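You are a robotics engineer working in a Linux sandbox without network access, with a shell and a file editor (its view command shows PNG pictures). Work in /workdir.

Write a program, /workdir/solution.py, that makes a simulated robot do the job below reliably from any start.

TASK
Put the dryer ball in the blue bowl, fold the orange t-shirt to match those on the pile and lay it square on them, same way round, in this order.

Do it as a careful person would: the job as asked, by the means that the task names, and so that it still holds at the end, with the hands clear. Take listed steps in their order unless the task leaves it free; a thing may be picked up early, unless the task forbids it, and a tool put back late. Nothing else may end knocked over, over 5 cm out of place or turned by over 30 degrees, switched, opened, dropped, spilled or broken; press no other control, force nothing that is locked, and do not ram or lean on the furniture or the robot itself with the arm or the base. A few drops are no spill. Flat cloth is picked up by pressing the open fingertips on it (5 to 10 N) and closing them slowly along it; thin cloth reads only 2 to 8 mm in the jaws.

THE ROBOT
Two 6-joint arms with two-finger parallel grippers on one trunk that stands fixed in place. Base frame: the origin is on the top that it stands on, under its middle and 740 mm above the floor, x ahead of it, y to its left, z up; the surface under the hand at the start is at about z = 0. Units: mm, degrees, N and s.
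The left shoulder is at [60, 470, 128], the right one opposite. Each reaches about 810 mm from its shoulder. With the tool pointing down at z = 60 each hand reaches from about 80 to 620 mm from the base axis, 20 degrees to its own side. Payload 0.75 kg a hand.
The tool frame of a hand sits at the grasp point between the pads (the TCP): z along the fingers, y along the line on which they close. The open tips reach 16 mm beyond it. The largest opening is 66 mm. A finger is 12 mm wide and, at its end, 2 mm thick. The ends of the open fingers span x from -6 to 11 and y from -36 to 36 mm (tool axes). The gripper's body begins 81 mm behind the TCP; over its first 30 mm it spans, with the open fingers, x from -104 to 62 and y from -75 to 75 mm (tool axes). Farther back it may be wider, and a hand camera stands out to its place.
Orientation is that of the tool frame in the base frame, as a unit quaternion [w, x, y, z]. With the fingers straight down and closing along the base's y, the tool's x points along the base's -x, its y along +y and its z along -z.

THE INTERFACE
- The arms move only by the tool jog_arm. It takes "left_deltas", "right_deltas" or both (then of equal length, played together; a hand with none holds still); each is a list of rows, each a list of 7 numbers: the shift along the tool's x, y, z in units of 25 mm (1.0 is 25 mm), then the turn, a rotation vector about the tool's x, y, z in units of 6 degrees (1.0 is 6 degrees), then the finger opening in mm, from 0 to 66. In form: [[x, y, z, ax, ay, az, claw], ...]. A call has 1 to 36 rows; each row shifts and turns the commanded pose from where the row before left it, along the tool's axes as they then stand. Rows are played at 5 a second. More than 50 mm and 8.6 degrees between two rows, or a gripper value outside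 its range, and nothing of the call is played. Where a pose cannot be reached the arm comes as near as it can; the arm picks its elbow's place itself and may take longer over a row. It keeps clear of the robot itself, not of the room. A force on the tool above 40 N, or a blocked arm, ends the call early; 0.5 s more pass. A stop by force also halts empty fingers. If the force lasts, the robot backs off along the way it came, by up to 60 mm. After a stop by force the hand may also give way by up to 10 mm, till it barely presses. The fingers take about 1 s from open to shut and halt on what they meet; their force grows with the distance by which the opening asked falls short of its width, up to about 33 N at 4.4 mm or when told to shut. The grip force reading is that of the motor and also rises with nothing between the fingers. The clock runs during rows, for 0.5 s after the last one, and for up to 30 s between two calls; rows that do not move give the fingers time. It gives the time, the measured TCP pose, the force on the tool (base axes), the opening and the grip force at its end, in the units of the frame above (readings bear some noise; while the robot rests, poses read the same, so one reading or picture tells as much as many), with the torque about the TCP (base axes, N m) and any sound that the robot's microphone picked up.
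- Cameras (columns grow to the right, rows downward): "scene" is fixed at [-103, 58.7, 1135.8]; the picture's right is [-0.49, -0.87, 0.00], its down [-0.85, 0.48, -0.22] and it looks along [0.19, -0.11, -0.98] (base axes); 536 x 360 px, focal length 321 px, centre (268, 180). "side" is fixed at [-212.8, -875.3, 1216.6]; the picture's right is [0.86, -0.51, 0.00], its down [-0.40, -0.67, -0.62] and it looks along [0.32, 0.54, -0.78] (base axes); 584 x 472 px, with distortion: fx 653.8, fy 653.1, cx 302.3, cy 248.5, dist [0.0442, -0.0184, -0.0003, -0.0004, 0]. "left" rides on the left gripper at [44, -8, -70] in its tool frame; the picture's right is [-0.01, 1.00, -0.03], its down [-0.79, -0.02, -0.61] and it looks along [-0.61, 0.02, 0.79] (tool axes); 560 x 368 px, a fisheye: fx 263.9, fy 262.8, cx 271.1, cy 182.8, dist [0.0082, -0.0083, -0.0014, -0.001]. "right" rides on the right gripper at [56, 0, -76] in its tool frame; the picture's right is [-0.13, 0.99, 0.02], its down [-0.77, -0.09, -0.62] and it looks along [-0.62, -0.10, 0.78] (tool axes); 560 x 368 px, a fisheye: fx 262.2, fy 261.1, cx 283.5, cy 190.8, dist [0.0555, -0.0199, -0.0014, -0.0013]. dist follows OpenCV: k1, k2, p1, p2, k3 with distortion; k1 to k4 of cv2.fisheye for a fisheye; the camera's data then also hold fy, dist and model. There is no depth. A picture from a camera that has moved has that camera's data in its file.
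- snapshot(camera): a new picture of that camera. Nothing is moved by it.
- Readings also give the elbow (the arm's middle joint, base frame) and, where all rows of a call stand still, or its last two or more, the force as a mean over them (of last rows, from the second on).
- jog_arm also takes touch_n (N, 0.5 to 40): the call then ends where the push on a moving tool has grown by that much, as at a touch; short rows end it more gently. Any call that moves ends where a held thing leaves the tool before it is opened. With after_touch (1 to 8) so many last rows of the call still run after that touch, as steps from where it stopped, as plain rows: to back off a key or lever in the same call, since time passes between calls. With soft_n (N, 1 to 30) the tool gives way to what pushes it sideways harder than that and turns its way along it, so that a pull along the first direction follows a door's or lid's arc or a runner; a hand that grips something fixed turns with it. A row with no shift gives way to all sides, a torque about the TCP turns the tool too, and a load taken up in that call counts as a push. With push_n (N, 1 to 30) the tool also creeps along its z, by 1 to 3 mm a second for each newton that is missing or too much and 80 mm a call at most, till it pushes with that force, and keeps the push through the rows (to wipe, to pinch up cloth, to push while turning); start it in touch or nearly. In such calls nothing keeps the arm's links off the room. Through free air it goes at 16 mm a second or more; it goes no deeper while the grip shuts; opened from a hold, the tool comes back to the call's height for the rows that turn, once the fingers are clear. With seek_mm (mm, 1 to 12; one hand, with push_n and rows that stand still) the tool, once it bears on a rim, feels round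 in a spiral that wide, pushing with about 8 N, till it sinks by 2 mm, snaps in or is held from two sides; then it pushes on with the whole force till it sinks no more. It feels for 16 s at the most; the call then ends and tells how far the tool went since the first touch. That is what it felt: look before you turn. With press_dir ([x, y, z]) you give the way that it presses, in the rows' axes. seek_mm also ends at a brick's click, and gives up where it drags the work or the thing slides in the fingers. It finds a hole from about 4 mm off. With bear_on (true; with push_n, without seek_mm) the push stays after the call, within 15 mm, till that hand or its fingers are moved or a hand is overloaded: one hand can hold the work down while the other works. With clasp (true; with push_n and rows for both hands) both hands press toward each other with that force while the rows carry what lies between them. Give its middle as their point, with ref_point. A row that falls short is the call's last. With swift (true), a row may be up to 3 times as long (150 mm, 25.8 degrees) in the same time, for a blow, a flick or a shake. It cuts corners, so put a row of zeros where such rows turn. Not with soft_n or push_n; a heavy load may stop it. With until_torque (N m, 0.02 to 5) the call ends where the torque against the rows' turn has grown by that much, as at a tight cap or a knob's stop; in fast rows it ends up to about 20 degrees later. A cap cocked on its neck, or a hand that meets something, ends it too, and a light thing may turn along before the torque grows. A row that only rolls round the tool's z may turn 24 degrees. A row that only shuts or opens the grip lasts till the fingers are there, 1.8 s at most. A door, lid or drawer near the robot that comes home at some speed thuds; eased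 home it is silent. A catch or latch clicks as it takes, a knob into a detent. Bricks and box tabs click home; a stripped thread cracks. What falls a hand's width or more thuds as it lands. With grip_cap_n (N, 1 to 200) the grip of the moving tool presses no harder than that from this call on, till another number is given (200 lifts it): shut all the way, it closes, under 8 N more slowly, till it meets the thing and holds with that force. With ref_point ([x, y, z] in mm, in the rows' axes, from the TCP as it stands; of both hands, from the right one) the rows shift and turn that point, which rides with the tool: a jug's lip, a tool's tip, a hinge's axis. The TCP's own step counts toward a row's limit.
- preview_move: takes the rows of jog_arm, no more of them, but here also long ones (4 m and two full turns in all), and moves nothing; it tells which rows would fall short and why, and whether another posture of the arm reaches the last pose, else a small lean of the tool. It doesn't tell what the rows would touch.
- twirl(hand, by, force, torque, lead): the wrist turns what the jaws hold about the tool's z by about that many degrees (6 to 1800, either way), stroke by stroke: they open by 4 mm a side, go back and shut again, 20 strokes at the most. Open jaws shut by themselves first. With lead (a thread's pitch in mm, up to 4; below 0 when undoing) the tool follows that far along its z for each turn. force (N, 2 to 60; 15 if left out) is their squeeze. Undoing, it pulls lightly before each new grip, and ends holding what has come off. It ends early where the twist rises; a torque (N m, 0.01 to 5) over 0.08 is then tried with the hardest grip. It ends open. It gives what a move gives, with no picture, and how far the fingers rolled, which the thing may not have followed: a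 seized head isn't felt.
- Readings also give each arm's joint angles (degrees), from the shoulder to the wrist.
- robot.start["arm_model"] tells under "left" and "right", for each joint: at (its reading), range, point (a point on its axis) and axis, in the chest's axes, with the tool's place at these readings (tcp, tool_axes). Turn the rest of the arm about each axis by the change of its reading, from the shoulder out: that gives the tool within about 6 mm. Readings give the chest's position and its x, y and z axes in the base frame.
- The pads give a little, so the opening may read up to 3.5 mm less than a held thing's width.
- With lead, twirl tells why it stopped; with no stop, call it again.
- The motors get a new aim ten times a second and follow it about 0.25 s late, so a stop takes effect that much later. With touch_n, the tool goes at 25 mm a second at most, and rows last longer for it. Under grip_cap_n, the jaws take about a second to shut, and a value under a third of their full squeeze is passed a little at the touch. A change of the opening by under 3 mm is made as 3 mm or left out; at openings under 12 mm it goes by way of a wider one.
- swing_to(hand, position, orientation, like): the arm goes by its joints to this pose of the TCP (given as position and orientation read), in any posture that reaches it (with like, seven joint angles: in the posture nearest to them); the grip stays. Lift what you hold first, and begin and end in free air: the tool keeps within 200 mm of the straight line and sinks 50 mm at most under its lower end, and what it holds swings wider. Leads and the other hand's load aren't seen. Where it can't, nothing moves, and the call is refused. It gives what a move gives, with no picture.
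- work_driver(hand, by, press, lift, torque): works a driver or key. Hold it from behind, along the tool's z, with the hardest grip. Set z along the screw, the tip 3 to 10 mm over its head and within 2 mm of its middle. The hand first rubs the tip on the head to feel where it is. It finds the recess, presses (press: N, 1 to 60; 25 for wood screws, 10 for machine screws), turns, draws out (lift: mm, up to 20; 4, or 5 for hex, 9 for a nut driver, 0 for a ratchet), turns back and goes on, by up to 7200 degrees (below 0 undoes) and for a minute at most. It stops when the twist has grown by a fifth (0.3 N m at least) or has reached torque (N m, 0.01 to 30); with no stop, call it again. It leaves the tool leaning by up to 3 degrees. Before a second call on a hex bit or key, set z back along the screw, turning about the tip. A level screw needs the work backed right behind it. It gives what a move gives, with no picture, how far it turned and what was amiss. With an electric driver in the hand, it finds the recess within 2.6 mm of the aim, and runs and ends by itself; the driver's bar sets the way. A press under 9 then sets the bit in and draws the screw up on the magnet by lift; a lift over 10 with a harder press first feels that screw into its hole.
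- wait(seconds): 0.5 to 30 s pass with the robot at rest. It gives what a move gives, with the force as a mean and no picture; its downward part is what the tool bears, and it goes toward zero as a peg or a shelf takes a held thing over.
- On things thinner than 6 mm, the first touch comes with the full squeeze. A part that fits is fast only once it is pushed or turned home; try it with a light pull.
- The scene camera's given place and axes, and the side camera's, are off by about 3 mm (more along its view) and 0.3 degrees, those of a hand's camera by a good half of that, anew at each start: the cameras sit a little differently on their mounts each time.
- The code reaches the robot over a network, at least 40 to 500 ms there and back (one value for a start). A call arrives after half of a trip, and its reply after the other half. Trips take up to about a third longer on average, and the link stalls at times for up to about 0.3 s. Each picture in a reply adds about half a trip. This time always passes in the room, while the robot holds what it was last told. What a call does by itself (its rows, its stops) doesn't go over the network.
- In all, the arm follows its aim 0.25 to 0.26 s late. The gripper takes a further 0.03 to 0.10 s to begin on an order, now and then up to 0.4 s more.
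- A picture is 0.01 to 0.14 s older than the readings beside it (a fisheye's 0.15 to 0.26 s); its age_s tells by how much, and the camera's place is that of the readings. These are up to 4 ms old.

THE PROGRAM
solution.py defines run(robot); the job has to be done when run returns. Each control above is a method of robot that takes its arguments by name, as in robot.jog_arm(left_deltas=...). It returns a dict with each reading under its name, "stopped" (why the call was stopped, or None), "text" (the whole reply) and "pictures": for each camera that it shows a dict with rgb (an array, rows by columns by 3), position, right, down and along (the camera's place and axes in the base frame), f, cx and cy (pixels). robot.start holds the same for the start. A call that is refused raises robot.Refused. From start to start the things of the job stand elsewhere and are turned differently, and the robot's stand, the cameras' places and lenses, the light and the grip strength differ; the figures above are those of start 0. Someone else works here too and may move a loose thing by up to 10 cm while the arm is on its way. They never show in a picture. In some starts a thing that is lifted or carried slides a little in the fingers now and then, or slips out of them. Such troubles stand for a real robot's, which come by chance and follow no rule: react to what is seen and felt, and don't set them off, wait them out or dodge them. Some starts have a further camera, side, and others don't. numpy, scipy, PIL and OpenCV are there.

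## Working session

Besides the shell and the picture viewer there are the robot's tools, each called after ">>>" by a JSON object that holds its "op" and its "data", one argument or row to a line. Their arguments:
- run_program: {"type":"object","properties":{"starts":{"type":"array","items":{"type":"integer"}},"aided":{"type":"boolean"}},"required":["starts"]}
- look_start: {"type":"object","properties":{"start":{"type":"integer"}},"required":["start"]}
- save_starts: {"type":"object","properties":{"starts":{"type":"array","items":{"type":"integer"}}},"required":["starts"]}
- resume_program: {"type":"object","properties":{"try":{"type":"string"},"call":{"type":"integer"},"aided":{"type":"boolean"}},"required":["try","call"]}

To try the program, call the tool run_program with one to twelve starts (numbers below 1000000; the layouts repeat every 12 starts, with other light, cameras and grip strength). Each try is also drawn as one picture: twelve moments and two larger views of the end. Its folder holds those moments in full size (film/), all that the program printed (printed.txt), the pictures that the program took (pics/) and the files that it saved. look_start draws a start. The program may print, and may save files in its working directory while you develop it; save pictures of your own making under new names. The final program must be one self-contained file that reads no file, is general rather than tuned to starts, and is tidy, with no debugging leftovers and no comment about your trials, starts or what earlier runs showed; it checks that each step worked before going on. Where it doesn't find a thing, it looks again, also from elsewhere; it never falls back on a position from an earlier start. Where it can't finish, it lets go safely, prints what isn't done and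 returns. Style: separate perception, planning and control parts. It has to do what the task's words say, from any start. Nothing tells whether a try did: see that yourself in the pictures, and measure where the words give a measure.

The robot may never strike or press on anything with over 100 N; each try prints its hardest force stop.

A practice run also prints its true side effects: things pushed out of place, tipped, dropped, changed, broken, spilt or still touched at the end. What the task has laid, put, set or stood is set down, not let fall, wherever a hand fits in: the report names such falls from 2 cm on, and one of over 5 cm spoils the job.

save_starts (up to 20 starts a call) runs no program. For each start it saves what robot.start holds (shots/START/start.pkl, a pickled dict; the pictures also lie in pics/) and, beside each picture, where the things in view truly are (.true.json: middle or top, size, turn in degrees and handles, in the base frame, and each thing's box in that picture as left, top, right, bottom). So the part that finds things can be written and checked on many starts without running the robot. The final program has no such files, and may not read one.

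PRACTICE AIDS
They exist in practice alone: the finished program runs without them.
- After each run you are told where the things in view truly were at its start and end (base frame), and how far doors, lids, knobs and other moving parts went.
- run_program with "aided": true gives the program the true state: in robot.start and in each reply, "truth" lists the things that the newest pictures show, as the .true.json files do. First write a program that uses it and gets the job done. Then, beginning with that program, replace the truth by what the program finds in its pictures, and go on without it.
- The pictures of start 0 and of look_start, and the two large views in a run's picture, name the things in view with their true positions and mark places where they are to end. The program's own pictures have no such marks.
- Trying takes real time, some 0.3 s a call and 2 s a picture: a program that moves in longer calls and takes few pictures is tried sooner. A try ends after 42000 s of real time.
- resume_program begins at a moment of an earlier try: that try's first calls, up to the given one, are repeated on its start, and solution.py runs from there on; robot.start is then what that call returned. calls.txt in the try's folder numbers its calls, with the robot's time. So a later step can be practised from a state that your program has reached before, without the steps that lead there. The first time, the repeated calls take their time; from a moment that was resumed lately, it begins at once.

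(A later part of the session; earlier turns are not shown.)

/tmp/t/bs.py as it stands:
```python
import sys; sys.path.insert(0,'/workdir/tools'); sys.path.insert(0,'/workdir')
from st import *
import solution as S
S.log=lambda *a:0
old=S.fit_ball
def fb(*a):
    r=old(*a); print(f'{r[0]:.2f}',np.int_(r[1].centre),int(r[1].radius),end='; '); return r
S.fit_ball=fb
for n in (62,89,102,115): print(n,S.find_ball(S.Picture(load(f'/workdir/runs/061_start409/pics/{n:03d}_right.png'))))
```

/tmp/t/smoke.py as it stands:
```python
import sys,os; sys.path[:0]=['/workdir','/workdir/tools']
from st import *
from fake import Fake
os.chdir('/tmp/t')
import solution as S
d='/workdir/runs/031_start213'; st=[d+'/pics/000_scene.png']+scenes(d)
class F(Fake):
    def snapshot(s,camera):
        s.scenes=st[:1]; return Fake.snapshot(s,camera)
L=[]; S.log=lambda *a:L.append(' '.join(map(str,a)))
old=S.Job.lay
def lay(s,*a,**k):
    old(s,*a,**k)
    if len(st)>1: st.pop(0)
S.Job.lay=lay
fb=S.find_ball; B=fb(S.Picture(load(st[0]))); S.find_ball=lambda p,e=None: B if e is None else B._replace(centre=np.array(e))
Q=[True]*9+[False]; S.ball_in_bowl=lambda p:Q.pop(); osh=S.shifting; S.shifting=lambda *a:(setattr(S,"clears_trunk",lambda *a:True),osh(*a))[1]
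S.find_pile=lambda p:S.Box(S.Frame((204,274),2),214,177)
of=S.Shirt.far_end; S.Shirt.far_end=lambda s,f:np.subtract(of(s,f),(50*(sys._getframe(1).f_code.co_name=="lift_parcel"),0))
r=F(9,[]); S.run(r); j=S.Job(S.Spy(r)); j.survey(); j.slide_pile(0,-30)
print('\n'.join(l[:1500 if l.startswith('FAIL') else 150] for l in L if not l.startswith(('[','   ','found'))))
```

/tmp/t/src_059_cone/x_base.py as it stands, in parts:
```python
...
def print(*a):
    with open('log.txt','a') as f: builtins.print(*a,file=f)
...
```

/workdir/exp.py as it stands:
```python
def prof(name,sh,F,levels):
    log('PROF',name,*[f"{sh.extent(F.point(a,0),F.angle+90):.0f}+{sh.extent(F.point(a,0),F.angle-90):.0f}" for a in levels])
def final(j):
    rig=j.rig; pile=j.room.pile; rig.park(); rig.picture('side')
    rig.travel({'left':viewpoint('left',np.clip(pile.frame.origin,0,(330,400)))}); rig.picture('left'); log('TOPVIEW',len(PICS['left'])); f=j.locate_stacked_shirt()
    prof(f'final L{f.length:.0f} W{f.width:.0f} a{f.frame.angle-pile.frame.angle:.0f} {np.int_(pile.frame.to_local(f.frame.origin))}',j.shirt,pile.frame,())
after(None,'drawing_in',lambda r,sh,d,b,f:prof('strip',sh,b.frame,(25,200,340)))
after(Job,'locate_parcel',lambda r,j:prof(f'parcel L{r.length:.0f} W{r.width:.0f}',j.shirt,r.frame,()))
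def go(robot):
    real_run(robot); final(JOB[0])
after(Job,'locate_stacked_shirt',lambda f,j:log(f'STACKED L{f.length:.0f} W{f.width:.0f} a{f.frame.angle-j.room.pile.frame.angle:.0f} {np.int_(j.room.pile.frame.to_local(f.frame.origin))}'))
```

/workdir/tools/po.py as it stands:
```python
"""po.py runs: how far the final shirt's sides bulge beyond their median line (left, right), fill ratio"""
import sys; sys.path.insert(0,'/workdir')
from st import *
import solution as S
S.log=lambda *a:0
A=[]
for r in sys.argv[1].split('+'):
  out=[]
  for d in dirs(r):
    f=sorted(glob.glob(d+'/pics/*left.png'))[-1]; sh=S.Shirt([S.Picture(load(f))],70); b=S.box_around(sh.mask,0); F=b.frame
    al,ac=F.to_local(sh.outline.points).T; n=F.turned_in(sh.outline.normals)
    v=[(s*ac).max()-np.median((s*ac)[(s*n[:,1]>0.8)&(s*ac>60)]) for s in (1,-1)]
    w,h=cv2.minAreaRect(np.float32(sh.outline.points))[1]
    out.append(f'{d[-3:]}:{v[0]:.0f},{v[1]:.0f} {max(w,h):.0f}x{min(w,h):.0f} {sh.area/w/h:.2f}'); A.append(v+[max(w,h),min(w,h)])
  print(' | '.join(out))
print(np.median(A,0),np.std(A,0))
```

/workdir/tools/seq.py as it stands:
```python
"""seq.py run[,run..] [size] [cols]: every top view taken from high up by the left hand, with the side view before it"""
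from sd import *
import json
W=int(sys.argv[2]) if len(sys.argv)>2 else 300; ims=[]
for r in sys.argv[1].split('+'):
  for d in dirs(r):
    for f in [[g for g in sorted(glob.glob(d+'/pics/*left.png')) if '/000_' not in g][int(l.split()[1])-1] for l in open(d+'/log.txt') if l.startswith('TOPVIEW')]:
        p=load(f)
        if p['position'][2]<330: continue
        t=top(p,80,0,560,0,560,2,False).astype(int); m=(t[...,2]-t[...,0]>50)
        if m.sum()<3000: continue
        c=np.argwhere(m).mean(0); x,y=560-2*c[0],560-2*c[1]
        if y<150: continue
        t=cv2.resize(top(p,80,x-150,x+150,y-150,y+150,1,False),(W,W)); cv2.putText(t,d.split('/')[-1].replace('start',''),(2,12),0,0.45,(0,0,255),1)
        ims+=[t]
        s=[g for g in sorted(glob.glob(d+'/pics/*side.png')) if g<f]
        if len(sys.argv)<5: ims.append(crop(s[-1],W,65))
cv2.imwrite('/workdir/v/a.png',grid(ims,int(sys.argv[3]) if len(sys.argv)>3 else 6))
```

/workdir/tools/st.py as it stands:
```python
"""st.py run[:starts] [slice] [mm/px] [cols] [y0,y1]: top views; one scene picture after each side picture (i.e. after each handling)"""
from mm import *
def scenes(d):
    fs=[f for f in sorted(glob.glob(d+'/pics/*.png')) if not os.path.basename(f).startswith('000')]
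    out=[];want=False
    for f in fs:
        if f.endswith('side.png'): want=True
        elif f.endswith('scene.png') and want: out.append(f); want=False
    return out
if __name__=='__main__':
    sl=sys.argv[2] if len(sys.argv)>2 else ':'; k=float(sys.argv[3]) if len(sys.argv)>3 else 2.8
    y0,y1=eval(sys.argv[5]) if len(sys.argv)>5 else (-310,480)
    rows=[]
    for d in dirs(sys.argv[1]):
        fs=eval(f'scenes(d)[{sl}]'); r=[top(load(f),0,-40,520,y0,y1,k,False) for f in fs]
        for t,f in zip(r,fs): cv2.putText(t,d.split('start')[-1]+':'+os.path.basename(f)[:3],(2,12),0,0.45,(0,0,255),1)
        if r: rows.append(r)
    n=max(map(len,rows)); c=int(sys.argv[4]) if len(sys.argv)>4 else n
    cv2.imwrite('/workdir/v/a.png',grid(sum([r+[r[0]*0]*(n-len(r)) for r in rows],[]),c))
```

>>> {"op": "run_program", "data": {
  "starts": [419,420,421,422,423,424,425,426,427,428,429,430]
}}

```text
start 419: the program ran to its end; ended at 359 s after 231 calls; force stops 0; side effects: none; picture: runs/062_start419/film.png
truly, at the start (base frame, mm): dryer ball middle [52.0, 163.0, 23.0], turned 119.0 degrees; blue bowl top [221.0, -325.0, 0.0], turned 64.0 degrees; orange t-shirt middle [160.0, -83.0, 17.0], its own corners (two of the hem, then the upper outer ends) [[192.0, -110.0, -1.0], [213.0, -98.0, -3.0], [197.0, 6.0, -3.0], [210.0, -211.0, -2.0]], the middle of its top edge [136.0, -127.0, -3.0], 29% lying open; enamel bowl middle [221.0, -325.0, 17.0], turned 64.0 degrees; folded t-shirt middle [272.0, 296.0, 48.0], turned 105.0 degrees; folded t-shirt middle [267.0, 287.0, 27.0], turned 106.0 degrees; folded t-shirt middle [271.0, 292.0, 6.0], turned 104.0 degrees
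truly, at the end (base frame, mm): dryer ball middle [210.0, -314.0, 27.0], turned 129.0 degrees; blue bowl top [218.0, -321.0, 0.0], turned 67.0 degrees; orange t-shirt middle [290.0, 295.0, 71.0], its own corners (two of the hem, then the upper outer ends) [[226.0, 243.0, 63.0], [227.0, 282.0, 64.0], [267.0, 238.0, 72.0], [222.0, 315.0, 70.0]], the middle of its top edge [173.0, 261.0, 60.0], 27% lying open; folded t-shirt middle [279.0, 300.0, 48.0], turned 104.0 degrees; folded t-shirt middle [274.0, 289.0, 27.0], turned 105.0 degrees; folded t-shirt middle [277.0, 293.0, 6.0], turned 102.0 degrees; enamel bowl middle [218.0, -321.0, 17.0], turned 67.0 degrees; side brush middle [192.0, 838.0, 34.0], turned 91.0 degrees

start 420: the program ran to its end; ended at 108 s after 90 calls; force stops 0; side effects: none; picture: runs/062_start420/film.png
truly, at the start (base frame, mm): dryer ball middle [100.0, 258.0, 27.0], turned 71.0 degrees; blue bowl top [272.0, -494.0, 3.0], turned 97.0 degrees; orange t-shirt middle [270.0, -110.0, 20.0], its own corners (two of the hem, then the upper outer ends) [[311.0, -108.0, 2.0], [319.0, -85.0, 1.0], [238.0, -19.0, 1.0], [392.0, -172.0, 1.0]], the middle of its top edge [281.0, -158.0, 1.0], 28% lying open; folded t-shirt middle [336.0, 383.0, 51.0], turned 91.0 degrees; folded t-shirt middle [328.0, 375.0, 30.0], turned 92.0 degrees; folded t-shirt middle [334.0, 384.0, 10.0], turned 89.0 degrees; enamel bowl middle [272.0, -494.0, 19.0], turned 97.0 degrees; side brush middle [265.0, 832.0, 41.0], turned 88.0 degrees
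truly, at the end (base frame, mm): dryer ball middle [100.0, 258.0, 27.0], turned 71.0 degrees; blue bowl top [272.0, -494.0, 3.0], turned 97.0 degrees; orange t-shirt middle [270.0, -110.0, 20.0], its own corners (two of the hem, then the upper outer ends) [[311.0, -108.0, 2.0], [319.0, -85.0, 1.0], [238.0, -19.0, 1.0], [392.0, -172.0, 1.0]], the middle of its top edge [281.0, -158.0, 1.0], 28% lying open; folded t-shirt middle [336.0, 383.0, 51.0], turned 91.0 degrees; enamel bowl middle [272.0, -494.0, 19.0], turned 97.0 degrees; folded t-shirt middle [328.0, 375.0, 30.0], turned 92.0 degrees; folded t-shirt middle [334.0, 384.0, 10.0], turned 89.0 degrees; side brush middle [265.0, 832.0, 41.0], turned 88.0 degrees; side brush middle [105.0, 838.0, 41.0], turned 88.0 degrees
Not done: putting the dryer ball in the blue bowl (the dryer ball is no longer where it was).
Not done: spreading the t-shirt out.
Not done: folding the t-shirt's sides in.
Not done: folding the t-shirt in half.
Not done: laying the t-shirt on the pile.
Not done: squaring the t-shirt up on the pile.

start 421: the program ran to its end; ended at 411 s after 231 calls; force stops 0; side effects: none; picture: runs/062_start421/film.png
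truly, at the start (base frame, mm): dryer ball middle [56.0, 200.0, 26.0], turned -123.0 degrees; blue bowl top [237.0, -402.0, 3.0], turned 83.0 degrees; orange t-shirt middle [157.0, -86.0, 20.0], its own corners (two of the hem, then the upper outer ends) [[199.0, -91.0, 2.0], [209.0, -69.0, 0.0], [139.0, 8.0, 0.0], [269.0, -166.0, 1.0]], the middle of its top edge [161.0, -135.0, 0.0], 28% lying open; folded t-shirt middle [291.0, 293.0, 51.0], turned 96.0 degrees; folded t-shirt middle [285.0, 283.0, 30.0], turned 97.0 degrees; folded t-shirt middle [289.0, 289.0, 9.0], turned 95.0 degrees; enamel bowl middle [237.0, -402.0, 20.0], turned 83.0 degrees; side brush middle [284.0, 767.0, 39.0], turned 84.0 degrees; side brush middle [125.0, 784.0, 39.0], turned 84.0 degrees
truly, at the end (base frame, mm): dryer ball middle [236.0, -408.0, 30.0], turned -135.0 degrees; blue bowl top [238.0, -403.0, 3.0], turned 81.0 degrees; orange t-shirt middle [317.0, 294.0, 77.0], its own corners (two of the hem, then the upper outer ends) [[263.0, 243.0, 74.0], [225.0, 318.0, 64.0], [308.0, 290.0, 91.0], [272.0, 266.0, 73.0]], the middle of its top edge [204.0, 275.0, 63.0], 27% lying open; enamel bowl middle [238.0, -403.0, 20.0], turned 81.0 degrees; folded t-shirt middle [296.0, 293.0, 51.0], turned 97.0 degrees; folded t-shirt middle [289.0, 283.0, 30.0], turned 98.0 degrees; folded t-shirt middle [294.0, 286.0, 9.0], turned 95.0 degrees; side brush middle [284.0, 767.0, 39.0], turned 84.0 degrees; side brush middle [125.0, 784.0, 39.0], turned 84.0 degrees

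start 422: the program ran to its end; ended at 407 s after 234 calls; force stops 0; side effects: none; picture: runs/062_start422/film.png
truly, at the start (base frame, mm): dryer ball middle [105.0, 292.0, 21.0], turned 118.0 degrees; blue bowl top [294.0, -416.0, -2.0], turned 52.0 degrees; orange t-shirt middle [205.0, -49.0, 15.0], its own corners (two of the hem, then the upper outer ends) [[239.0, -72.0, -4.0], [259.0, -58.0, -4.0], [233.0, 43.0, -5.0], [267.0, -171.0, -4.0]], the middle of its top edge [185.0, -94.0, -5.0], 29% lying open; enamel bowl middle [294.0, -416.0, 13.0], turned 52.0 degrees; folded t-shirt middle [301.0, 358.0, 46.0], turned 93.0 degrees; folded t-shirt middle [294.0, 351.0, 25.0], turned 95.0 degrees; folded t-shirt middle [300.0, 360.0, 4.0], turned 92.0 degrees
truly, at the end (base frame, mm): dryer ball middle [291.0, -415.0, 25.0], turned 44.0 degrees; blue bowl top [294.0, -416.0, -2.0], turned 52.0 degrees; orange t-shirt middle [321.0, 353.0, 71.0], its own corners (two of the hem, then the upper outer ends) [[242.0, 330.0, 67.0], [240.0, 359.0, 65.0], [308.0, 295.0, 71.0], [300.0, 416.0, 68.0]], the middle of its top edge [204.0, 338.0, 58.0], 25% lying open; folded t-shirt middle [303.0, 355.0, 46.0], turned 96.0 degrees; enamel bowl middle [294.0, -416.0, 13.0], turned 52.0 degrees; folded t-shirt middle [296.0, 345.0, 25.0], turned 98.0 degrees; folded t-shirt middle [300.0, 351.0, 4.0], turned 95.0 degrees; side brush middle [196.0, 818.0, 36.0], turned 92.0 degrees

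start 423: the program ran to its end; ended at 396 s after 243 calls; force stops 0; side effects: none; picture: runs/062_start423/film.png
truly, at the start (base frame, mm): dryer ball middle [18.0, 328.0, 21.0], turned -59.0 degrees; blue bowl top [158.0, -292.0, 0.0], turned 103.0 degrees; orange t-shirt middle [242.0, -38.0, 17.0], its own corners (two of the hem, then the upper outer ends) [[281.0, -51.0, -1.0], [296.0, -32.0, -2.0], [244.0, 59.0, -3.0], [334.0, -139.0, -2.0]], the middle of its top edge [235.0, -86.0, -3.0], 29% lying open; folded t-shirt middle [233.0, 254.0, 48.0], turned 107.0 degrees; folded t-shirt middle [229.0, 243.0, 27.0], turned 108.0 degrees; folded t-shirt middle [232.0, 250.0, 6.0], turned 105.0 degrees; enamel bowl middle [158.0, -292.0, 17.0], turned 103.0 degrees
truly, at the end (base frame, mm): dryer ball middle [153.0, -294.0, 25.0], turned -58.0 degrees; blue bowl top [158.0, -292.0, 0.0], turned 103.0 degrees; orange t-shirt middle [250.0, 263.0, 74.0], its own corners (two of the hem, then the upper outer ends) [[188.0, 213.0, 63.0], [193.0, 316.0, 75.0], [230.0, 255.0, 70.0], [208.0, 286.0, 68.0]], the middle of its top edge [132.0, 235.0, 60.0], 28% lying open; folded t-shirt middle [237.0, 252.0, 48.0], turned 98.0 degrees; folded t-shirt middle [231.0, 244.0, 27.0], turned 99.0 degrees; folded t-shirt middle [235.0, 249.0, 6.0], turned 97.0 degrees; enamel bowl middle [158.0, -292.0, 17.0], turned 103.0 degrees; side brush middle [139.0, 863.0, 34.0], turned 95.0 degrees

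start 424: the program ran to its end; ended at 472 s after 269 calls; force stops 0; side effects: none; picture: runs/062_start424/film.png
truly, at the start (base frame, mm): dryer ball middle [73.0, 311.0, 24.0], turned 72.0 degrees; blue bowl top [357.0, -252.0, 4.0], turned 75.0 degrees; orange t-shirt middle [249.0, 45.0, 21.0], its own corners (two of the hem, then the upper outer ends) [[280.0, 17.0, 2.0], [301.0, 28.0, 1.0], [290.0, 132.0, 1.0], [293.0, -85.0, 2.0]], the middle of its top edge [224.0, 3.0, 1.0], 28% lying open; folded t-shirt middle [284.0, 332.0, 52.0], turned 89.0 degrees; folded t-shirt middle [276.0, 326.0, 31.0], turned 90.0 degrees; folded t-shirt middle [283.0, 334.0, 10.0], turned 88.0 degrees; enamel bowl middle [357.0, -252.0, 20.0], turned 75.0 degrees
truly, at the end (base frame, mm): dryer ball middle [356.0, -244.0, 28.0], turned 38.0 degrees; blue bowl top [357.0, -251.0, 4.0], turned 75.0 degrees; orange t-shirt middle [287.0, 334.0, 76.0], its own corners (two of the hem, then the upper outer ends) [[214.0, 293.0, 67.0], [241.0, 378.0, 73.0], [247.0, 328.0, 88.0], [219.0, 314.0, 83.0]], the middle of its top edge [164.0, 322.0, 63.0], 28% lying open; folded t-shirt middle [285.0, 330.0, 52.0], turned 88.0 degrees; folded t-shirt middle [277.0, 324.0, 31.0], turned 90.0 degrees; folded t-shirt middle [285.0, 330.0, 10.0], turned 87.0 degrees; enamel bowl middle [357.0, -251.0, 20.0], turned 75.0 degrees

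start 425: the program ran to its end; ended at 356 s after 228 calls; force stops 0; side effects: none; picture: runs/062_start425/film.png
truly, at the start (base frame, mm): dryer ball middle [72.0, 268.0, 24.0], turned 17.0 degrees; blue bowl top [266.0, -323.0, 2.0], turned 69.0 degrees; orange t-shirt middle [296.0, -90.0, 18.0], its own corners (two of the hem, then the upper outer ends) [[328.0, -117.0, 0.0], [349.0, -104.0, -1.0], [333.0, -1.0, -1.0], [346.0, -218.0, -1.0]], the middle of its top edge [272.0, -133.0, -1.0], 29% lying open; enamel bowl middle [266.0, -323.0, 17.0], turned 69.0 degrees; folded t-shirt middle [307.0, 313.0, 50.0], turned 84.0 degrees; folded t-shirt middle [301.0, 312.0, 28.0], turned 85.0 degrees; folded t-shirt middle [308.0, 320.0, 8.0], turned 82.0 degrees
truly, at the end (base frame, mm): dryer ball middle [265.0, -325.0, 27.0], turned -27.0 degrees; blue bowl top [266.0, -323.0, 2.0], turned 69.0 degrees; orange t-shirt middle [325.0, 299.0, 74.0], its own corners (two of the hem, then the upper outer ends) [[243.0, 295.0, 70.0], [253.0, 324.0, 67.0], [303.0, 315.0, 86.0], [306.0, 343.0, 77.0]], the middle of its top edge [211.0, 324.0, 62.0], 27% lying open; folded t-shirt middle [309.0, 311.0, 50.0], turned 86.0 degrees; folded t-shirt middle [303.0, 308.0, 28.0], turned 87.0 degrees; enamel bowl middle [266.0, -323.0, 17.0], turned 69.0 degrees; folded t-shirt middle [309.0, 313.0, 8.0], turned 84.0 degrees; side brush middle [228.0, 834.0, 35.0], turned 89.0 degrees

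start 426: the program ran to its end; ended at 423 s after 230 calls; force stops 0; side effects: none; picture: runs/062_start426/film.png
truly, at the start (base frame, mm): dryer ball middle [23.0, 187.0, 17.0], turned -88.0 degrees; blue bowl top [364.0, -310.0, -6.0], turned 94.0 degrees; orange t-shirt middle [180.0, -134.0, 11.0], its own corners (two of the hem, then the upper outer ends) [[211.0, -162.0, -7.0], [232.0, -150.0, -8.0], [219.0, -46.0, -9.0], [226.0, -264.0, -8.0]], the middle of its top edge [155.0, -177.0, -8.0], 28% lying open; enamel bowl middle [364.0, -310.0, 11.0], turned 94.0 degrees; folded t-shirt middle [313.0, 358.0, 42.0], turned 102.0 degrees; folded t-shirt middle [307.0, 350.0, 21.0], turned 103.0 degrees; folded t-shirt middle [311.0, 355.0, 0.0], turned 100.0 degrees
truly, at the end (base frame, mm): dryer ball middle [359.0, -299.0, 21.0], turned -123.0 degrees; blue bowl top [363.0, -306.0, -6.0], turned 97.0 degrees; orange t-shirt middle [322.0, 351.0, 67.0], its own corners (two of the hem, then the upper outer ends) [[241.0, 328.0, 65.0], [251.0, 337.0, 65.0], [309.0, 292.0, 66.0], [288.0, 416.0, 67.0]], the middle of its top edge [213.0, 329.0, 54.0], 25% lying open; folded t-shirt middle [313.0, 352.0, 42.0], turned 102.0 degrees; folded t-shirt middle [309.0, 346.0, 21.0], turned 104.0 degrees; folded t-shirt middle [313.0, 347.0, 0.0], turned 101.0 degrees; enamel bowl middle [363.0, -306.0, 11.0], turned 97.0 degrees; side brush middle [273.0, 803.0, 33.0], turned 87.0 degrees; side brush middle [114.0, 812.0, 33.0], turned 87.0 degrees

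start 427: the program ran to its end; ended at 435 s after 245 calls; force stops 0; side effects: none; picture: runs/062_start427/film.png
truly, at the start (base frame, mm): dryer ball middle [33.0, 269.0, 16.0], turned -140.0 degrees; blue bowl top [150.0, -222.0, -6.0], turned 103.0 degrees; orange t-shirt middle [242.0, 55.0, 11.0], its own corners (two of the hem, then the upper outer ends) [[281.0, 40.0, -7.0], [297.0, 58.0, -8.0], [248.0, 151.0, -9.0], [330.0, -50.0, -8.0]], the middle of its top edge [233.0, 7.0, -8.0], 29% lying open; folded t-shirt middle [318.0, 385.0, 42.0], turned 100.0 degrees; folded t-shirt middle [312.0, 374.0, 21.0], turned 101.0 degrees; folded t-shirt middle [316.0, 381.0, 0.0], turned 98.0 degrees; enamel bowl middle [150.0, -222.0, 9.0], turned 103.0 degrees
truly, at the end (base frame, mm): dryer ball middle [146.0, -225.0, 20.0], turned -137.0 degrees; blue bowl top [150.0, -222.0, -6.0], turned 103.0 degrees; orange t-shirt middle [324.0, 378.0, 66.0], its own corners (two of the hem, then the upper outer ends) [[253.0, 351.0, 61.0], [248.0, 386.0, 64.0], [314.0, 330.0, 66.0], [300.0, 432.0, 61.0]], the middle of its top edge [210.0, 355.0, 54.0], 27% lying open; folded t-shirt middle [315.0, 382.0, 42.0], turned 100.0 degrees; folded t-shirt middle [310.0, 372.0, 21.0], turned 102.0 degrees; folded t-shirt middle [314.0, 375.0, 0.0], turned 100.0 degrees; enamel bowl middle [150.0, -222.0, 9.0], turned 103.0 degrees

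start 428: the program ran to its end; ended at 382 s after 229 calls; force stops 0; side effects: none; picture: runs/062_start428/film.png
truly, at the start (base frame, mm): dryer ball middle [11.0, 204.0, 25.0], turned -77.0 degrees; blue bowl top [224.0, -253.0, 3.0], turned 101.0 degrees; orange t-shirt middle [243.0, 22.0, 20.0], its own corners (two of the hem, then the upper outer ends) [[284.0, 13.0, 1.0], [297.0, 34.0, 0.0], [236.0, 118.0, 0.0], [346.0, -69.0, 1.0]], the middle of its top edge [242.0, -27.0, 0.0], 29% lying open; enamel bowl middle [224.0, -253.0, 19.0], turned 101.0 degrees; folded t-shirt middle [305.0, 393.0, 51.0], turned 89.0 degrees; folded t-shirt middle [297.0, 386.0, 30.0], turned 90.0 degrees; folded t-shirt middle [305.0, 394.0, 9.0], turned 88.0 degrees
truly, at the end (base frame, mm): dryer ball middle [213.0, -250.0, 29.0], turned -77.0 degrees; blue bowl top [221.0, -252.0, 3.0], turned 103.0 degrees; orange t-shirt middle [314.0, 397.0, 75.0], its own corners (two of the hem, then the upper outer ends) [[262.0, 368.0, 72.0], [262.0, 465.0, 71.0], [304.0, 379.0, 80.0], [267.0, 407.0, 79.0]], the middle of its top edge [191.0, 401.0, 63.0], 28% lying open; folded t-shirt middle [303.0, 392.0, 51.0], turned 92.0 degrees; folded t-shirt middle [299.0, 384.0, 30.0], turned 90.0 degrees; folded t-shirt middle [306.0, 389.0, 9.0], turned 87.0 degrees; enamel bowl middle [221.0, -252.0, 19.0], turned 103.0 degrees; side brush middle [245.0, 907.0, 40.0], turned 88.0 degrees

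start 429: the program ran to its end; ended at 639 s after 323 calls; force stops 1, the hardest at 40 N; side effects: none; picture: runs/062_start429/film.png
truly, at the start (base frame, mm): dryer ball middle [-4.0, 279.0, 23.0], turned 82.0 degrees; blue bowl top [240.0, -349.0, 2.0], turned 61.0 degrees; orange t-shirt middle [230.0, 13.0, 19.0], its own corners (two of the hem, then the upper outer ends) [[270.0, 0.0, 1.0], [285.0, 20.0, -1.0], [231.0, 109.0, -1.0], [325.0, -87.0, 0.0]], the middle of its top edge [225.0, -36.0, -1.0], 29% lying open; enamel bowl middle [240.0, -349.0, 18.0], turned 61.0 degrees; folded t-shirt middle [204.0, 274.0, 50.0], turned 92.0 degrees; folded t-shirt middle [196.0, 268.0, 29.0], turned 93.0 degrees; folded t-shirt middle [204.0, 277.0, 8.0], turned 90.0 degrees
truly, at the end (base frame, mm): dryer ball middle [241.0, -341.0, 27.0], turned 41.0 degrees; blue bowl top [240.0, -349.0, 2.0], turned 61.0 degrees; orange t-shirt middle [221.0, 269.0, 73.0], its own corners (two of the hem, then the upper outer ends) [[145.0, 185.0, 62.0], [136.0, 298.0, 63.0], [219.0, 257.0, 82.0], [173.0, 234.0, 77.0]], the middle of its top edge [113.0, 260.0, 62.0], 28% lying open; enamel bowl middle [240.0, -349.0, 18.0], turned 61.0 degrees; folded t-shirt middle [204.0, 274.0, 50.0], turned 92.0 degrees; folded t-shirt middle [196.0, 268.0, 29.0], turned 93.0 degrees; folded t-shirt middle [204.0, 277.0, 8.0], turned 90.0 degrees; side brush middle [192.0, 840.0, 39.0], turned 91.0 degrees

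start 430: the program ran to its end; ended at 318 s after 200 calls; force stops 0; side effects: none; picture: runs/062_start430/film.png
truly, at the start (base frame, mm): dryer ball middle [-5.0, 331.0, 19.0], turned 40.0 degrees; blue bowl top [257.0, -308.0, -2.0], turned 53.0 degrees; orange t-shirt middle [179.0, -21.0, 15.0], its own corners (two of the hem, then the upper outer ends) [[221.0, -27.0, -3.0], [232.0, -6.0, -4.0], [165.0, 74.0, -5.0], [289.0, -104.0, -4.0]], the middle of its top edge [182.0, -70.0, -4.0], 29% lying open; enamel bowl middle [257.0, -308.0, 15.0], turned 53.0 degrees; folded t-shirt middle [281.0, 317.0, 46.0], turned 80.0 degrees; folded t-shirt middle [275.0, 320.0, 25.0], turned 81.0 degrees; folded t-shirt middle [282.0, 324.0, 4.0], turned 79.0 degrees
truly, at the end (base frame, mm): dryer ball middle [257.0, -306.0, 23.0], turned 53.0 degrees; blue bowl top [257.0, -308.0, -2.0], turned 53.0 degrees; orange t-shirt middle [289.0, 316.0, 72.0], its own corners (two of the hem, then the upper outer ends) [[224.0, 317.0, 64.0], [233.0, 338.0, 67.0], [252.0, 279.0, 78.0], [251.0, 342.0, 77.0]], the middle of its top edge [186.0, 325.0, 58.0], 24% lying open; folded t-shirt middle [279.0, 318.0, 46.0], turned 82.0 degrees; folded t-shirt middle [275.0, 320.0, 25.0], turned 81.0 degrees; folded t-shirt middle [282.0, 324.0, 4.0], turned 79.0 degrees; enamel bowl middle [257.0, -308.0, 15.0], turned 53.0 degrees; side brush middle [211.0, 829.0, 36.0], turned 90.0 degrees
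```

```bash
cd /workdir; tools/sum 062 | cut -c1-150; grep "found the dryer\|pick_ball l" runs/062_start420/log.txt | head -5 | cut -c1-120; grep -B1 "SETBACK\|MISS\|MOVED" runs/062_start429/log.txt | grep -v "^--\|!!" | cut -c1-190; cd tools; python /tmp/t/smoke.py | grep -A30 FAIL | tail -3 | cut -c1-160; python po.py 62:419,421,422,423,424,425,426,427,428,429,430; rm -f ../v/a.png; python seq.py 62:419,421,422,423,424,425,426,427,428,429,430 270 6 1; python - <<'E'
import cv2,glob
a=cv2.imread('/workdir/v/a.png'); fs=sorted(glob.glob('/workdir/runs/062_start420/pics/*left.png')); print([f[-12:-9] for f in fs])
E
```

```text
419 L238 W171 -> L234 W178 a-0 [ 0 -3]
420 Not done: putting the dryer ball in the blue bowl (the dryer ball is no longer where it was). Not done: spreading the t-shirt out. Not done: foldi
421 L236 W178 -> L226 W189 a5 [5 1]
422 L236 W170 -> L225 W180 a-2 [2 0]
423 L240 W185 -> L233 W205 a2 [-4 8]
424 L243 W182 -> L237 W193 a6 [-12 7] final L234 W195 a3 [-9 5]
425 L234 W174 -> L225 W181 a-6 [ 3 -4]
426 L233 W162 -> L232 W177 a-3 [-3 1]
427 L237 W180 -> L225 W190 a0 [-6 -3]
428 L246 W189 -> L228 W203 a-2 [-9 10]
429 L236 W193 -> L226 W201 a5 [10 7] final L226 W200 a5 [4 0] SETBACK (out of reach) ['put_ball_in_bowl', 'pick_ball', 'move', '_play'];SETBACK ( 5 (r
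430 L240 W173 -> L223 W175 a3 [-3 1]
found the dryer ball Round(centre=array([105., 261.]), radius=np.float64(28.0))
found the dryer ball Round(centre=array([105., 261.]), radius=np.float64(28.0))
[34 42s/57] put_ball_in_bowl/pick_ball l[107 260 75] e[ 2 -1 3] F[0 0 4] w66.0 L1
found the dryer ball Round(centre=array([105., 261.]), radius=np.float64(28.0))
[46 56s/80] put_ball_in_bowl/pick_ball l[106 261 77] e[1 0 5] F[-1 0 3] w66.0 L1
SETBACK a move was cut short (out of reach) ['put_ball_in_bowl', 'pick_ball', 'move', '_play']
SETBACK a move was cut short (stopped in row 5 (right hand): the force on the tool passed its limit at 40 N (the readings are from after the stop); the commanded pose is now the measured one
                          ~~~~~~~~~~~~~~~~~~^^^^^^^^^
IndexError: too many indices for array: array is 0-dimensional, but 1 were indexed

419:2,3 234x176 0.92 | 421:2,4 227x193 0.91 | 422:2,2 228x177 0.92 | 423:7,3 225x205 0.86 | 424:8,3 243x194 0.86 | 425:1,4 229x185 0.93 | 426:5,1 233x171 0.90 | 427:2,4 228x185 0.91 | 428:6,10 235x205 0.87 | 429:1,2 228x203 0.90 | 430:2,7 231x184 0.87
[  1.9   3.4 229.3 185.5] [ 2.4  2.3  4.7 11.5]
['000', '039', '052', '065', '078', '091', '097']
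```

View /workdir/v/a.png

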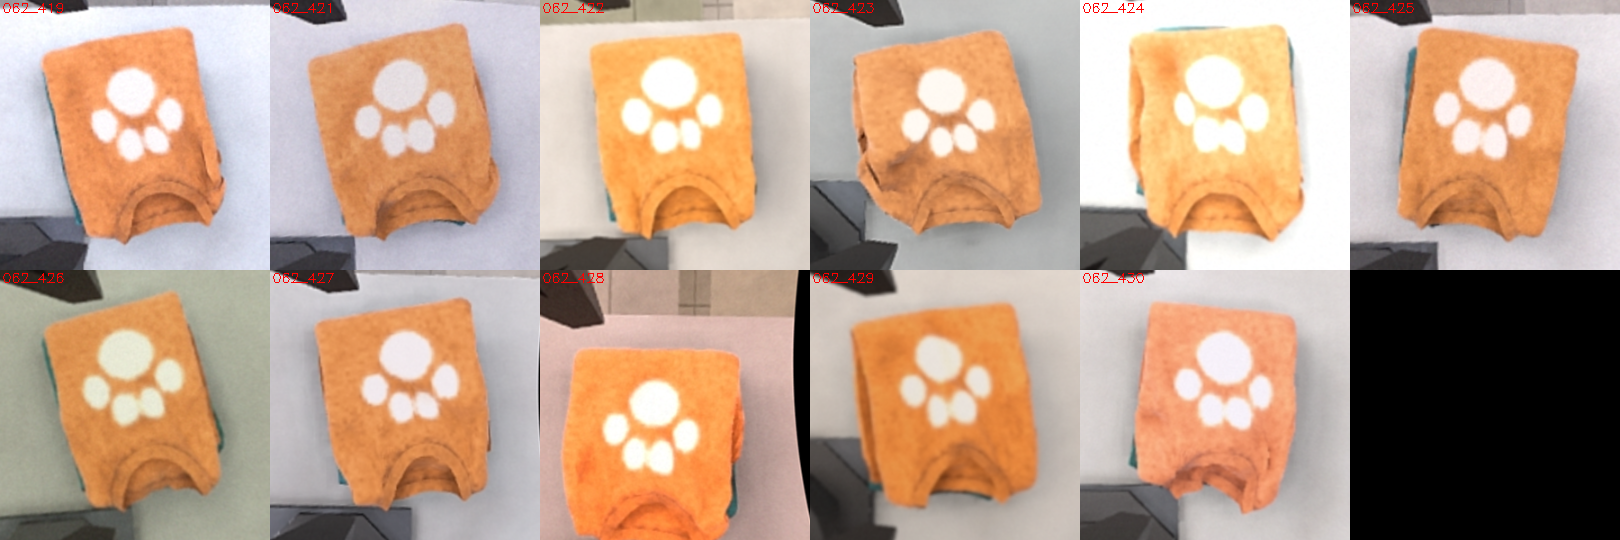

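```bash
cd /workdir/tools; python /tmp/t/smoke.py | grep -A30 FAIL | tail -9 | cut -c1-160; cd ..; grep -B3 -A3 "^SETBACK" runs/062_start429/log.txt | grep -v "^--\|SETB" | cut -c1-260; cd tools; sed -i 's/for n in (62,89,102,115).*/for n in (39,52): print(n,S.find_ball(S.Picture(load(f"\/workdir\/runs\/062_start420\/pics\/{n:03d}_left.png")),np.array([105,261.])))/' /tmp/t/bs.py; python /tmp/t/bs.py; rm -f ../v/a.png; cp ../runs/062_start420/pics/039_left.png ../v/a.png
```

```text
    return min(HANDS, key=lambda hand: reach(hand, point))
  File "/workdir/solution.py", line 711, in <lambda>
    return min(HANDS, key=lambda hand: reach(hand, point))
                                       ~~~~~^^^^^^^^^^^^^
  File "/workdir/solution.py", line 72, in reach
    return np.linalg.norm(np.asarray(points)[..., :2] - SHOULDER[hand][:2], axis=-1)
                          ~~~~~~~~~~~~~~~~~~^^^^^^^^^
IndexError: too many indices for array: array is 0-dimensional, but 1 were indexed

[44 72s/95] put_ball_in_bowl/pick_ball l[-24 344 75] e[-1 -1 3] F[ 0 -1 4] w66.0 L12
[46 75s/99] put_ball_in_bowl/pick_ball l[-21 345 22] e[-1 -1 12] F[-1 -1 4] w66.0 L12
   !! ["left hand out of reach, approached as far as the arm can: row 6 (row 6: the arm would meet the robot's body; short by 10.0 mm and 0.0 degrees)"]
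[47 80s/103] free_hands/park l[337 497 197] e[-3 -3 -1] F[-5 -1 -5] w66.0 L0
NOTE free_hands ^^^^^^^^^^^^^^^^^^   File "solution.py", line 1343, in move     self._play(rows, options)     ~~~~~~~~~~^^^^^^^^^^^^^^^   File "solution.py", line 1368, in _play     raise Setback(f"a move was cut short ({reply['stopped'] or 'out of reach'})") 
found the blue bowl False
[276 540s/2112] pinch/press l[375 63 4] e[ 0 1 13] F[ 0 0 14] w51.7 L10 | r[404 -75 4] e[ 3 -1 13] F[ 2 0 16] w53.2 L8
[277 542s/2143] take/pinch l[378 50 4] e[-3 18 18] F[0 0 2] w18.0 L14 | r[405 -69 3] e[ 10 -26 16] F[-1 1 2] w18.5 L12
   !! ['stopped in row 5 (right hand): the force on the tool passed its limit at 40 N (the readings are from after the stop); the commanded pose is now the measured one']
[278 544s/2197] take/pinch l[387 30 4] e[ 6 -2 18] F[ 4 -4 9] w7.3 L24 | r[404 -44 5] e[ 9 -1 19] F[3 1 8] w7.7 L22
[279 547s/2293] lift_parcel/carry l[258 28 175] e[-1 -1 6] F[ 5 -13 -1] w6.2 L53 | r[283 -87 175] e[-3 3 6] F[ 5 11 -1] w7.0 L54
[281 556s/2538] stack/carry l[200 338 124] e[37 -3 40] F[ 6 -5 2] w6.2 L22 | r[201 219 121] e[33 0 38] F[0 8 1] w6.8 L38
0.04 [ 77 274] 30; 0.08 [100 223] 32; 0.05 [ 87 258] 27; 0.04 [108 276] 32; 0.09 [ 95 254] 31; 0.07 [ 96 245] 30; 0.04 [108 276] 32; 39 None
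0.03 [113 282] 31; 0.04 [ 85 263] 28; 0.10 [ 96 238] 29; 0.10 [ 94 250] 30; 0.09 [ 97 254] 32; 0.02 [119 268] 32; 0.03 [119 263] 32; 52 None
```

View /workdir/v/a.png

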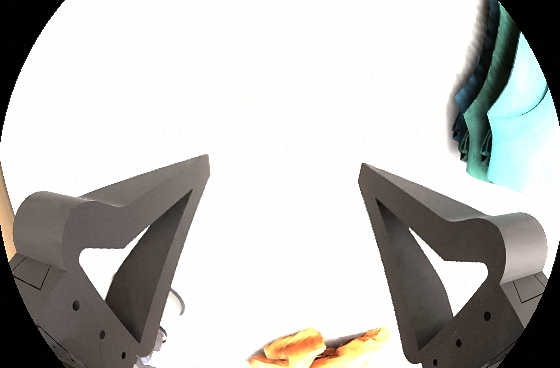

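```bash
cd /workdir; wc -l src/*.py; grep -n "def pick_ball" -A75 src/5_*.py
```

```text
   213 src/1_geometry.py
   475 src/2_perception.py
   508 src/3_planning.py
   246 src/4_control.py
   425 src/5_task.py
   118 src/x_base.py
    76 src/x_debug.py
    90 src/x_exp.py
  2151 total
167:    def pick_ball(self, hand, ball):
168-        arm = self.arms[hand]
169-        for _ in range(4):
170-            turn = ball_turn(hand, ball, self.shirt, self.room)
171-            self.rig.travel({hand: Waypoint(at_height(ball.centre, 72), turn, WIDE_OPEN)}, 95)
172-            ball = find_ball(self.rig.picture(hand), ball.centre)
173-            if ball is None:
174-                raise Setback("the dryer ball is no longer where it was")
175-            if np.linalg.norm(ball.centre - arm.tip[:2]) < 20:
176-                break
177-        spot = ball.centre - arm.lag
178-        self.rig.move({hand: [Waypoint(at_height(spot, 62), speed=50),
179-                              Waypoint(at_height(spot, ball.radius - 16), speed=70)]})
180-        self.rig.move({hand: [Waypoint(opening=0.0)] * 2}, grip_cap_n=BALL_GRIP)
181-        if arm.width < 40:
182-            raise Setback("the fingers missed the dryer ball")
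183-
184-    def carry_ball(self, hand, spot):
185-        goal = Waypoint(at_height(spot, 70), tool(reach_bearing(hand, spot)), speed=130)
186-        self.rig.travel({hand: goal}, 100)
187-        if self.arms[hand].width < 35:
188-            raise Setback("the dryer ball slipped out")
189-
190-    def move_ball_to(self, hand, spot):
191-        arm = self.arms[hand]
192-        self.carry_ball(hand, spot)
193-        self.rig.press({hand: at_height(spot, 13)}, force=8.0)
194-        if arm.tip[2] > 36:
195-            raise Setback("the dryer ball met something on its way down")
196-        self.rig.move({hand: [Waypoint(opening=WIDE_OPEN)] * 2}, grip_cap_n=FULL_GRIP)
197-        self.rig.move({hand: [Waypoint(arm.goal.tip + 60 * UP, speed=80)]})
198-
199-    # ---- handling cloth --------------------------------------------------------------
200-
201-    def approach(self, plan, deeper, z):
202-        """Plan a handling and bring the hands above its grips; anew if the shirt is moved meanwhile."""
203-        level, middle = min(z, PARCEL_LEVEL), np.inf
204-        for _ in range(5):
205-            shirt = self.look_at_shirt(level)
206-            self.handling = plan(shirt, deeper)
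207-            self.rig.travel({hand: grip[0]._replace(tip=grip[0].tip + (z + 36) * UP)
208-                             for hand, grip in self.handling.grips.items()})
209-            false_alarm = np.linalg.norm(shirt.middle - middle) < 4
210-            if false_alarm or not has_moved(self.rig.picture("scene"), orange, level, shirt.mask):
211-                return self.handling
212-            middle = shirt.middle
213-            self.follow_shirt()
214-        raise Setback("the t-shirt does not stay in its place")
215-
216-    def take(self, plan, z=CLOTH_LEVEL, spread=2.5):
217-        """Pinch the cloth for a handling; after a miss, farther in."""
218-        for deeper in (0, 6, 12, 15, 15):
219-            handling = self.approach(plan, deeper, z)
220-            for hand in handling.grips:
221-                self.rig.picture(hand, self.shirt.outline, z, spread)
222-            with suppress(Setback):
223-                self.rig.pinch(handling.grips, 9.0)
224-                if all(self.arms[hand].holds for hand in handling.grips):
225-                    return handling
226-            self.rig.let_go(handling.grips)
227-        raise Setback("the fingers did not catch the cloth")
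228-
229-    def follow_shirt(self):
230-        """The shirt has moved: shift the frame of its body along with it."""
231-        if self.body:
232-            before, after = Frame(self.shirt.middle, 0), Frame(self.look_at_shirt().middle, 0)
233-            self.body = self.body._replace(frame=self.body.frame.carried(before, after))
234-
235-    def carry(self, paths):
236-        self.rig.move(paths)
237-        if not all(self.arms[hand].holds for hand in paths):
238-            raise Setback("the cloth slipped out of the fingers")
239-        return {hand: path[-1] for hand, path in paths.items()}
240-
241-    def lay(self, paths):
242-        self.rig.move(paths)
```

```bash
cd /workdir; cat /tmp/t/smoke.py; cat tools/ed.py; ls src
```

```text
import sys,os; sys.path[:0]=['/workdir','/workdir/tools']
from st import *
from fake import Fake
os.chdir('/tmp/t')
import solution as S
d='/workdir/runs/031_start213'; st=[d+'/pics/000_scene.png']+scenes(d)
class F(Fake):
    def snapshot(s,camera):
        s.scenes=st[:1]; return Fake.snapshot(s,camera)
L=[]; S.log=lambda *a:L.append(' '.join(map(str,a)))
old=S.Job.lay
def lay(s,*a,**k):
    old(s,*a,**k)
    if len(st)>1: st.pop(0)
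S.Job.lay=lay
fb=S.find_ball; B=fb(S.Picture(load(st[0]))); S.find_ball=lambda p,e=None: B if e is None else B._replace(centre=np.array(e))
Q=[True]*9+[False]; S.ball_in_bowl=lambda p:Q.pop(); osh=S.shifting; S.shifting=lambda *a:(setattr(S,"clears_trunk",lambda *a:True),osh(*a))[1]
S.find_pile=lambda p:S.Box(S.Frame((204,274),2),214,177)
of=S.Shirt.far_end; S.Shirt.far_end=lambda s,f:np.subtract(of(s,f),(50*(sys._getframe(1).f_code.co_name=="lift_parcel"),0))
r=F(9,[]); S.run(r); j=S.Job(S.Spy(r)); j.survey(); j.slide_pile(0,-30)
print('\n'.join(l[:1500 if l.startswith('FAIL') else 150] for l in L if not l.startswith(('[','   ','found'))))
import os
F={'g':'1_geometry','q':'2_perception','p':'3_planning','c':'4_control','t':'5_task','x':'x_debug'}
def path(k): return '/workdir/exp.py' if k=='e' else f'/workdir/src/{F[k]}.py'
def sub(k,a,b,c=1):
    p=path(k); s=open(p).read(); assert a in s,(p,a); open(p,'w').write(s.replace(a,b,c))
def between(k,a,b,new):
    p=path(k); s=open(p).read(); i=s.index(a); j=s.index(b,i+1) if b else len(s); open(p,'w').write(s[:i]+new+s[j:])
1_geometry.py
2_perception.py
3_planning.py
4_control.py
5_task.py
x_base.py
x_debug.py
x_exp.py
```

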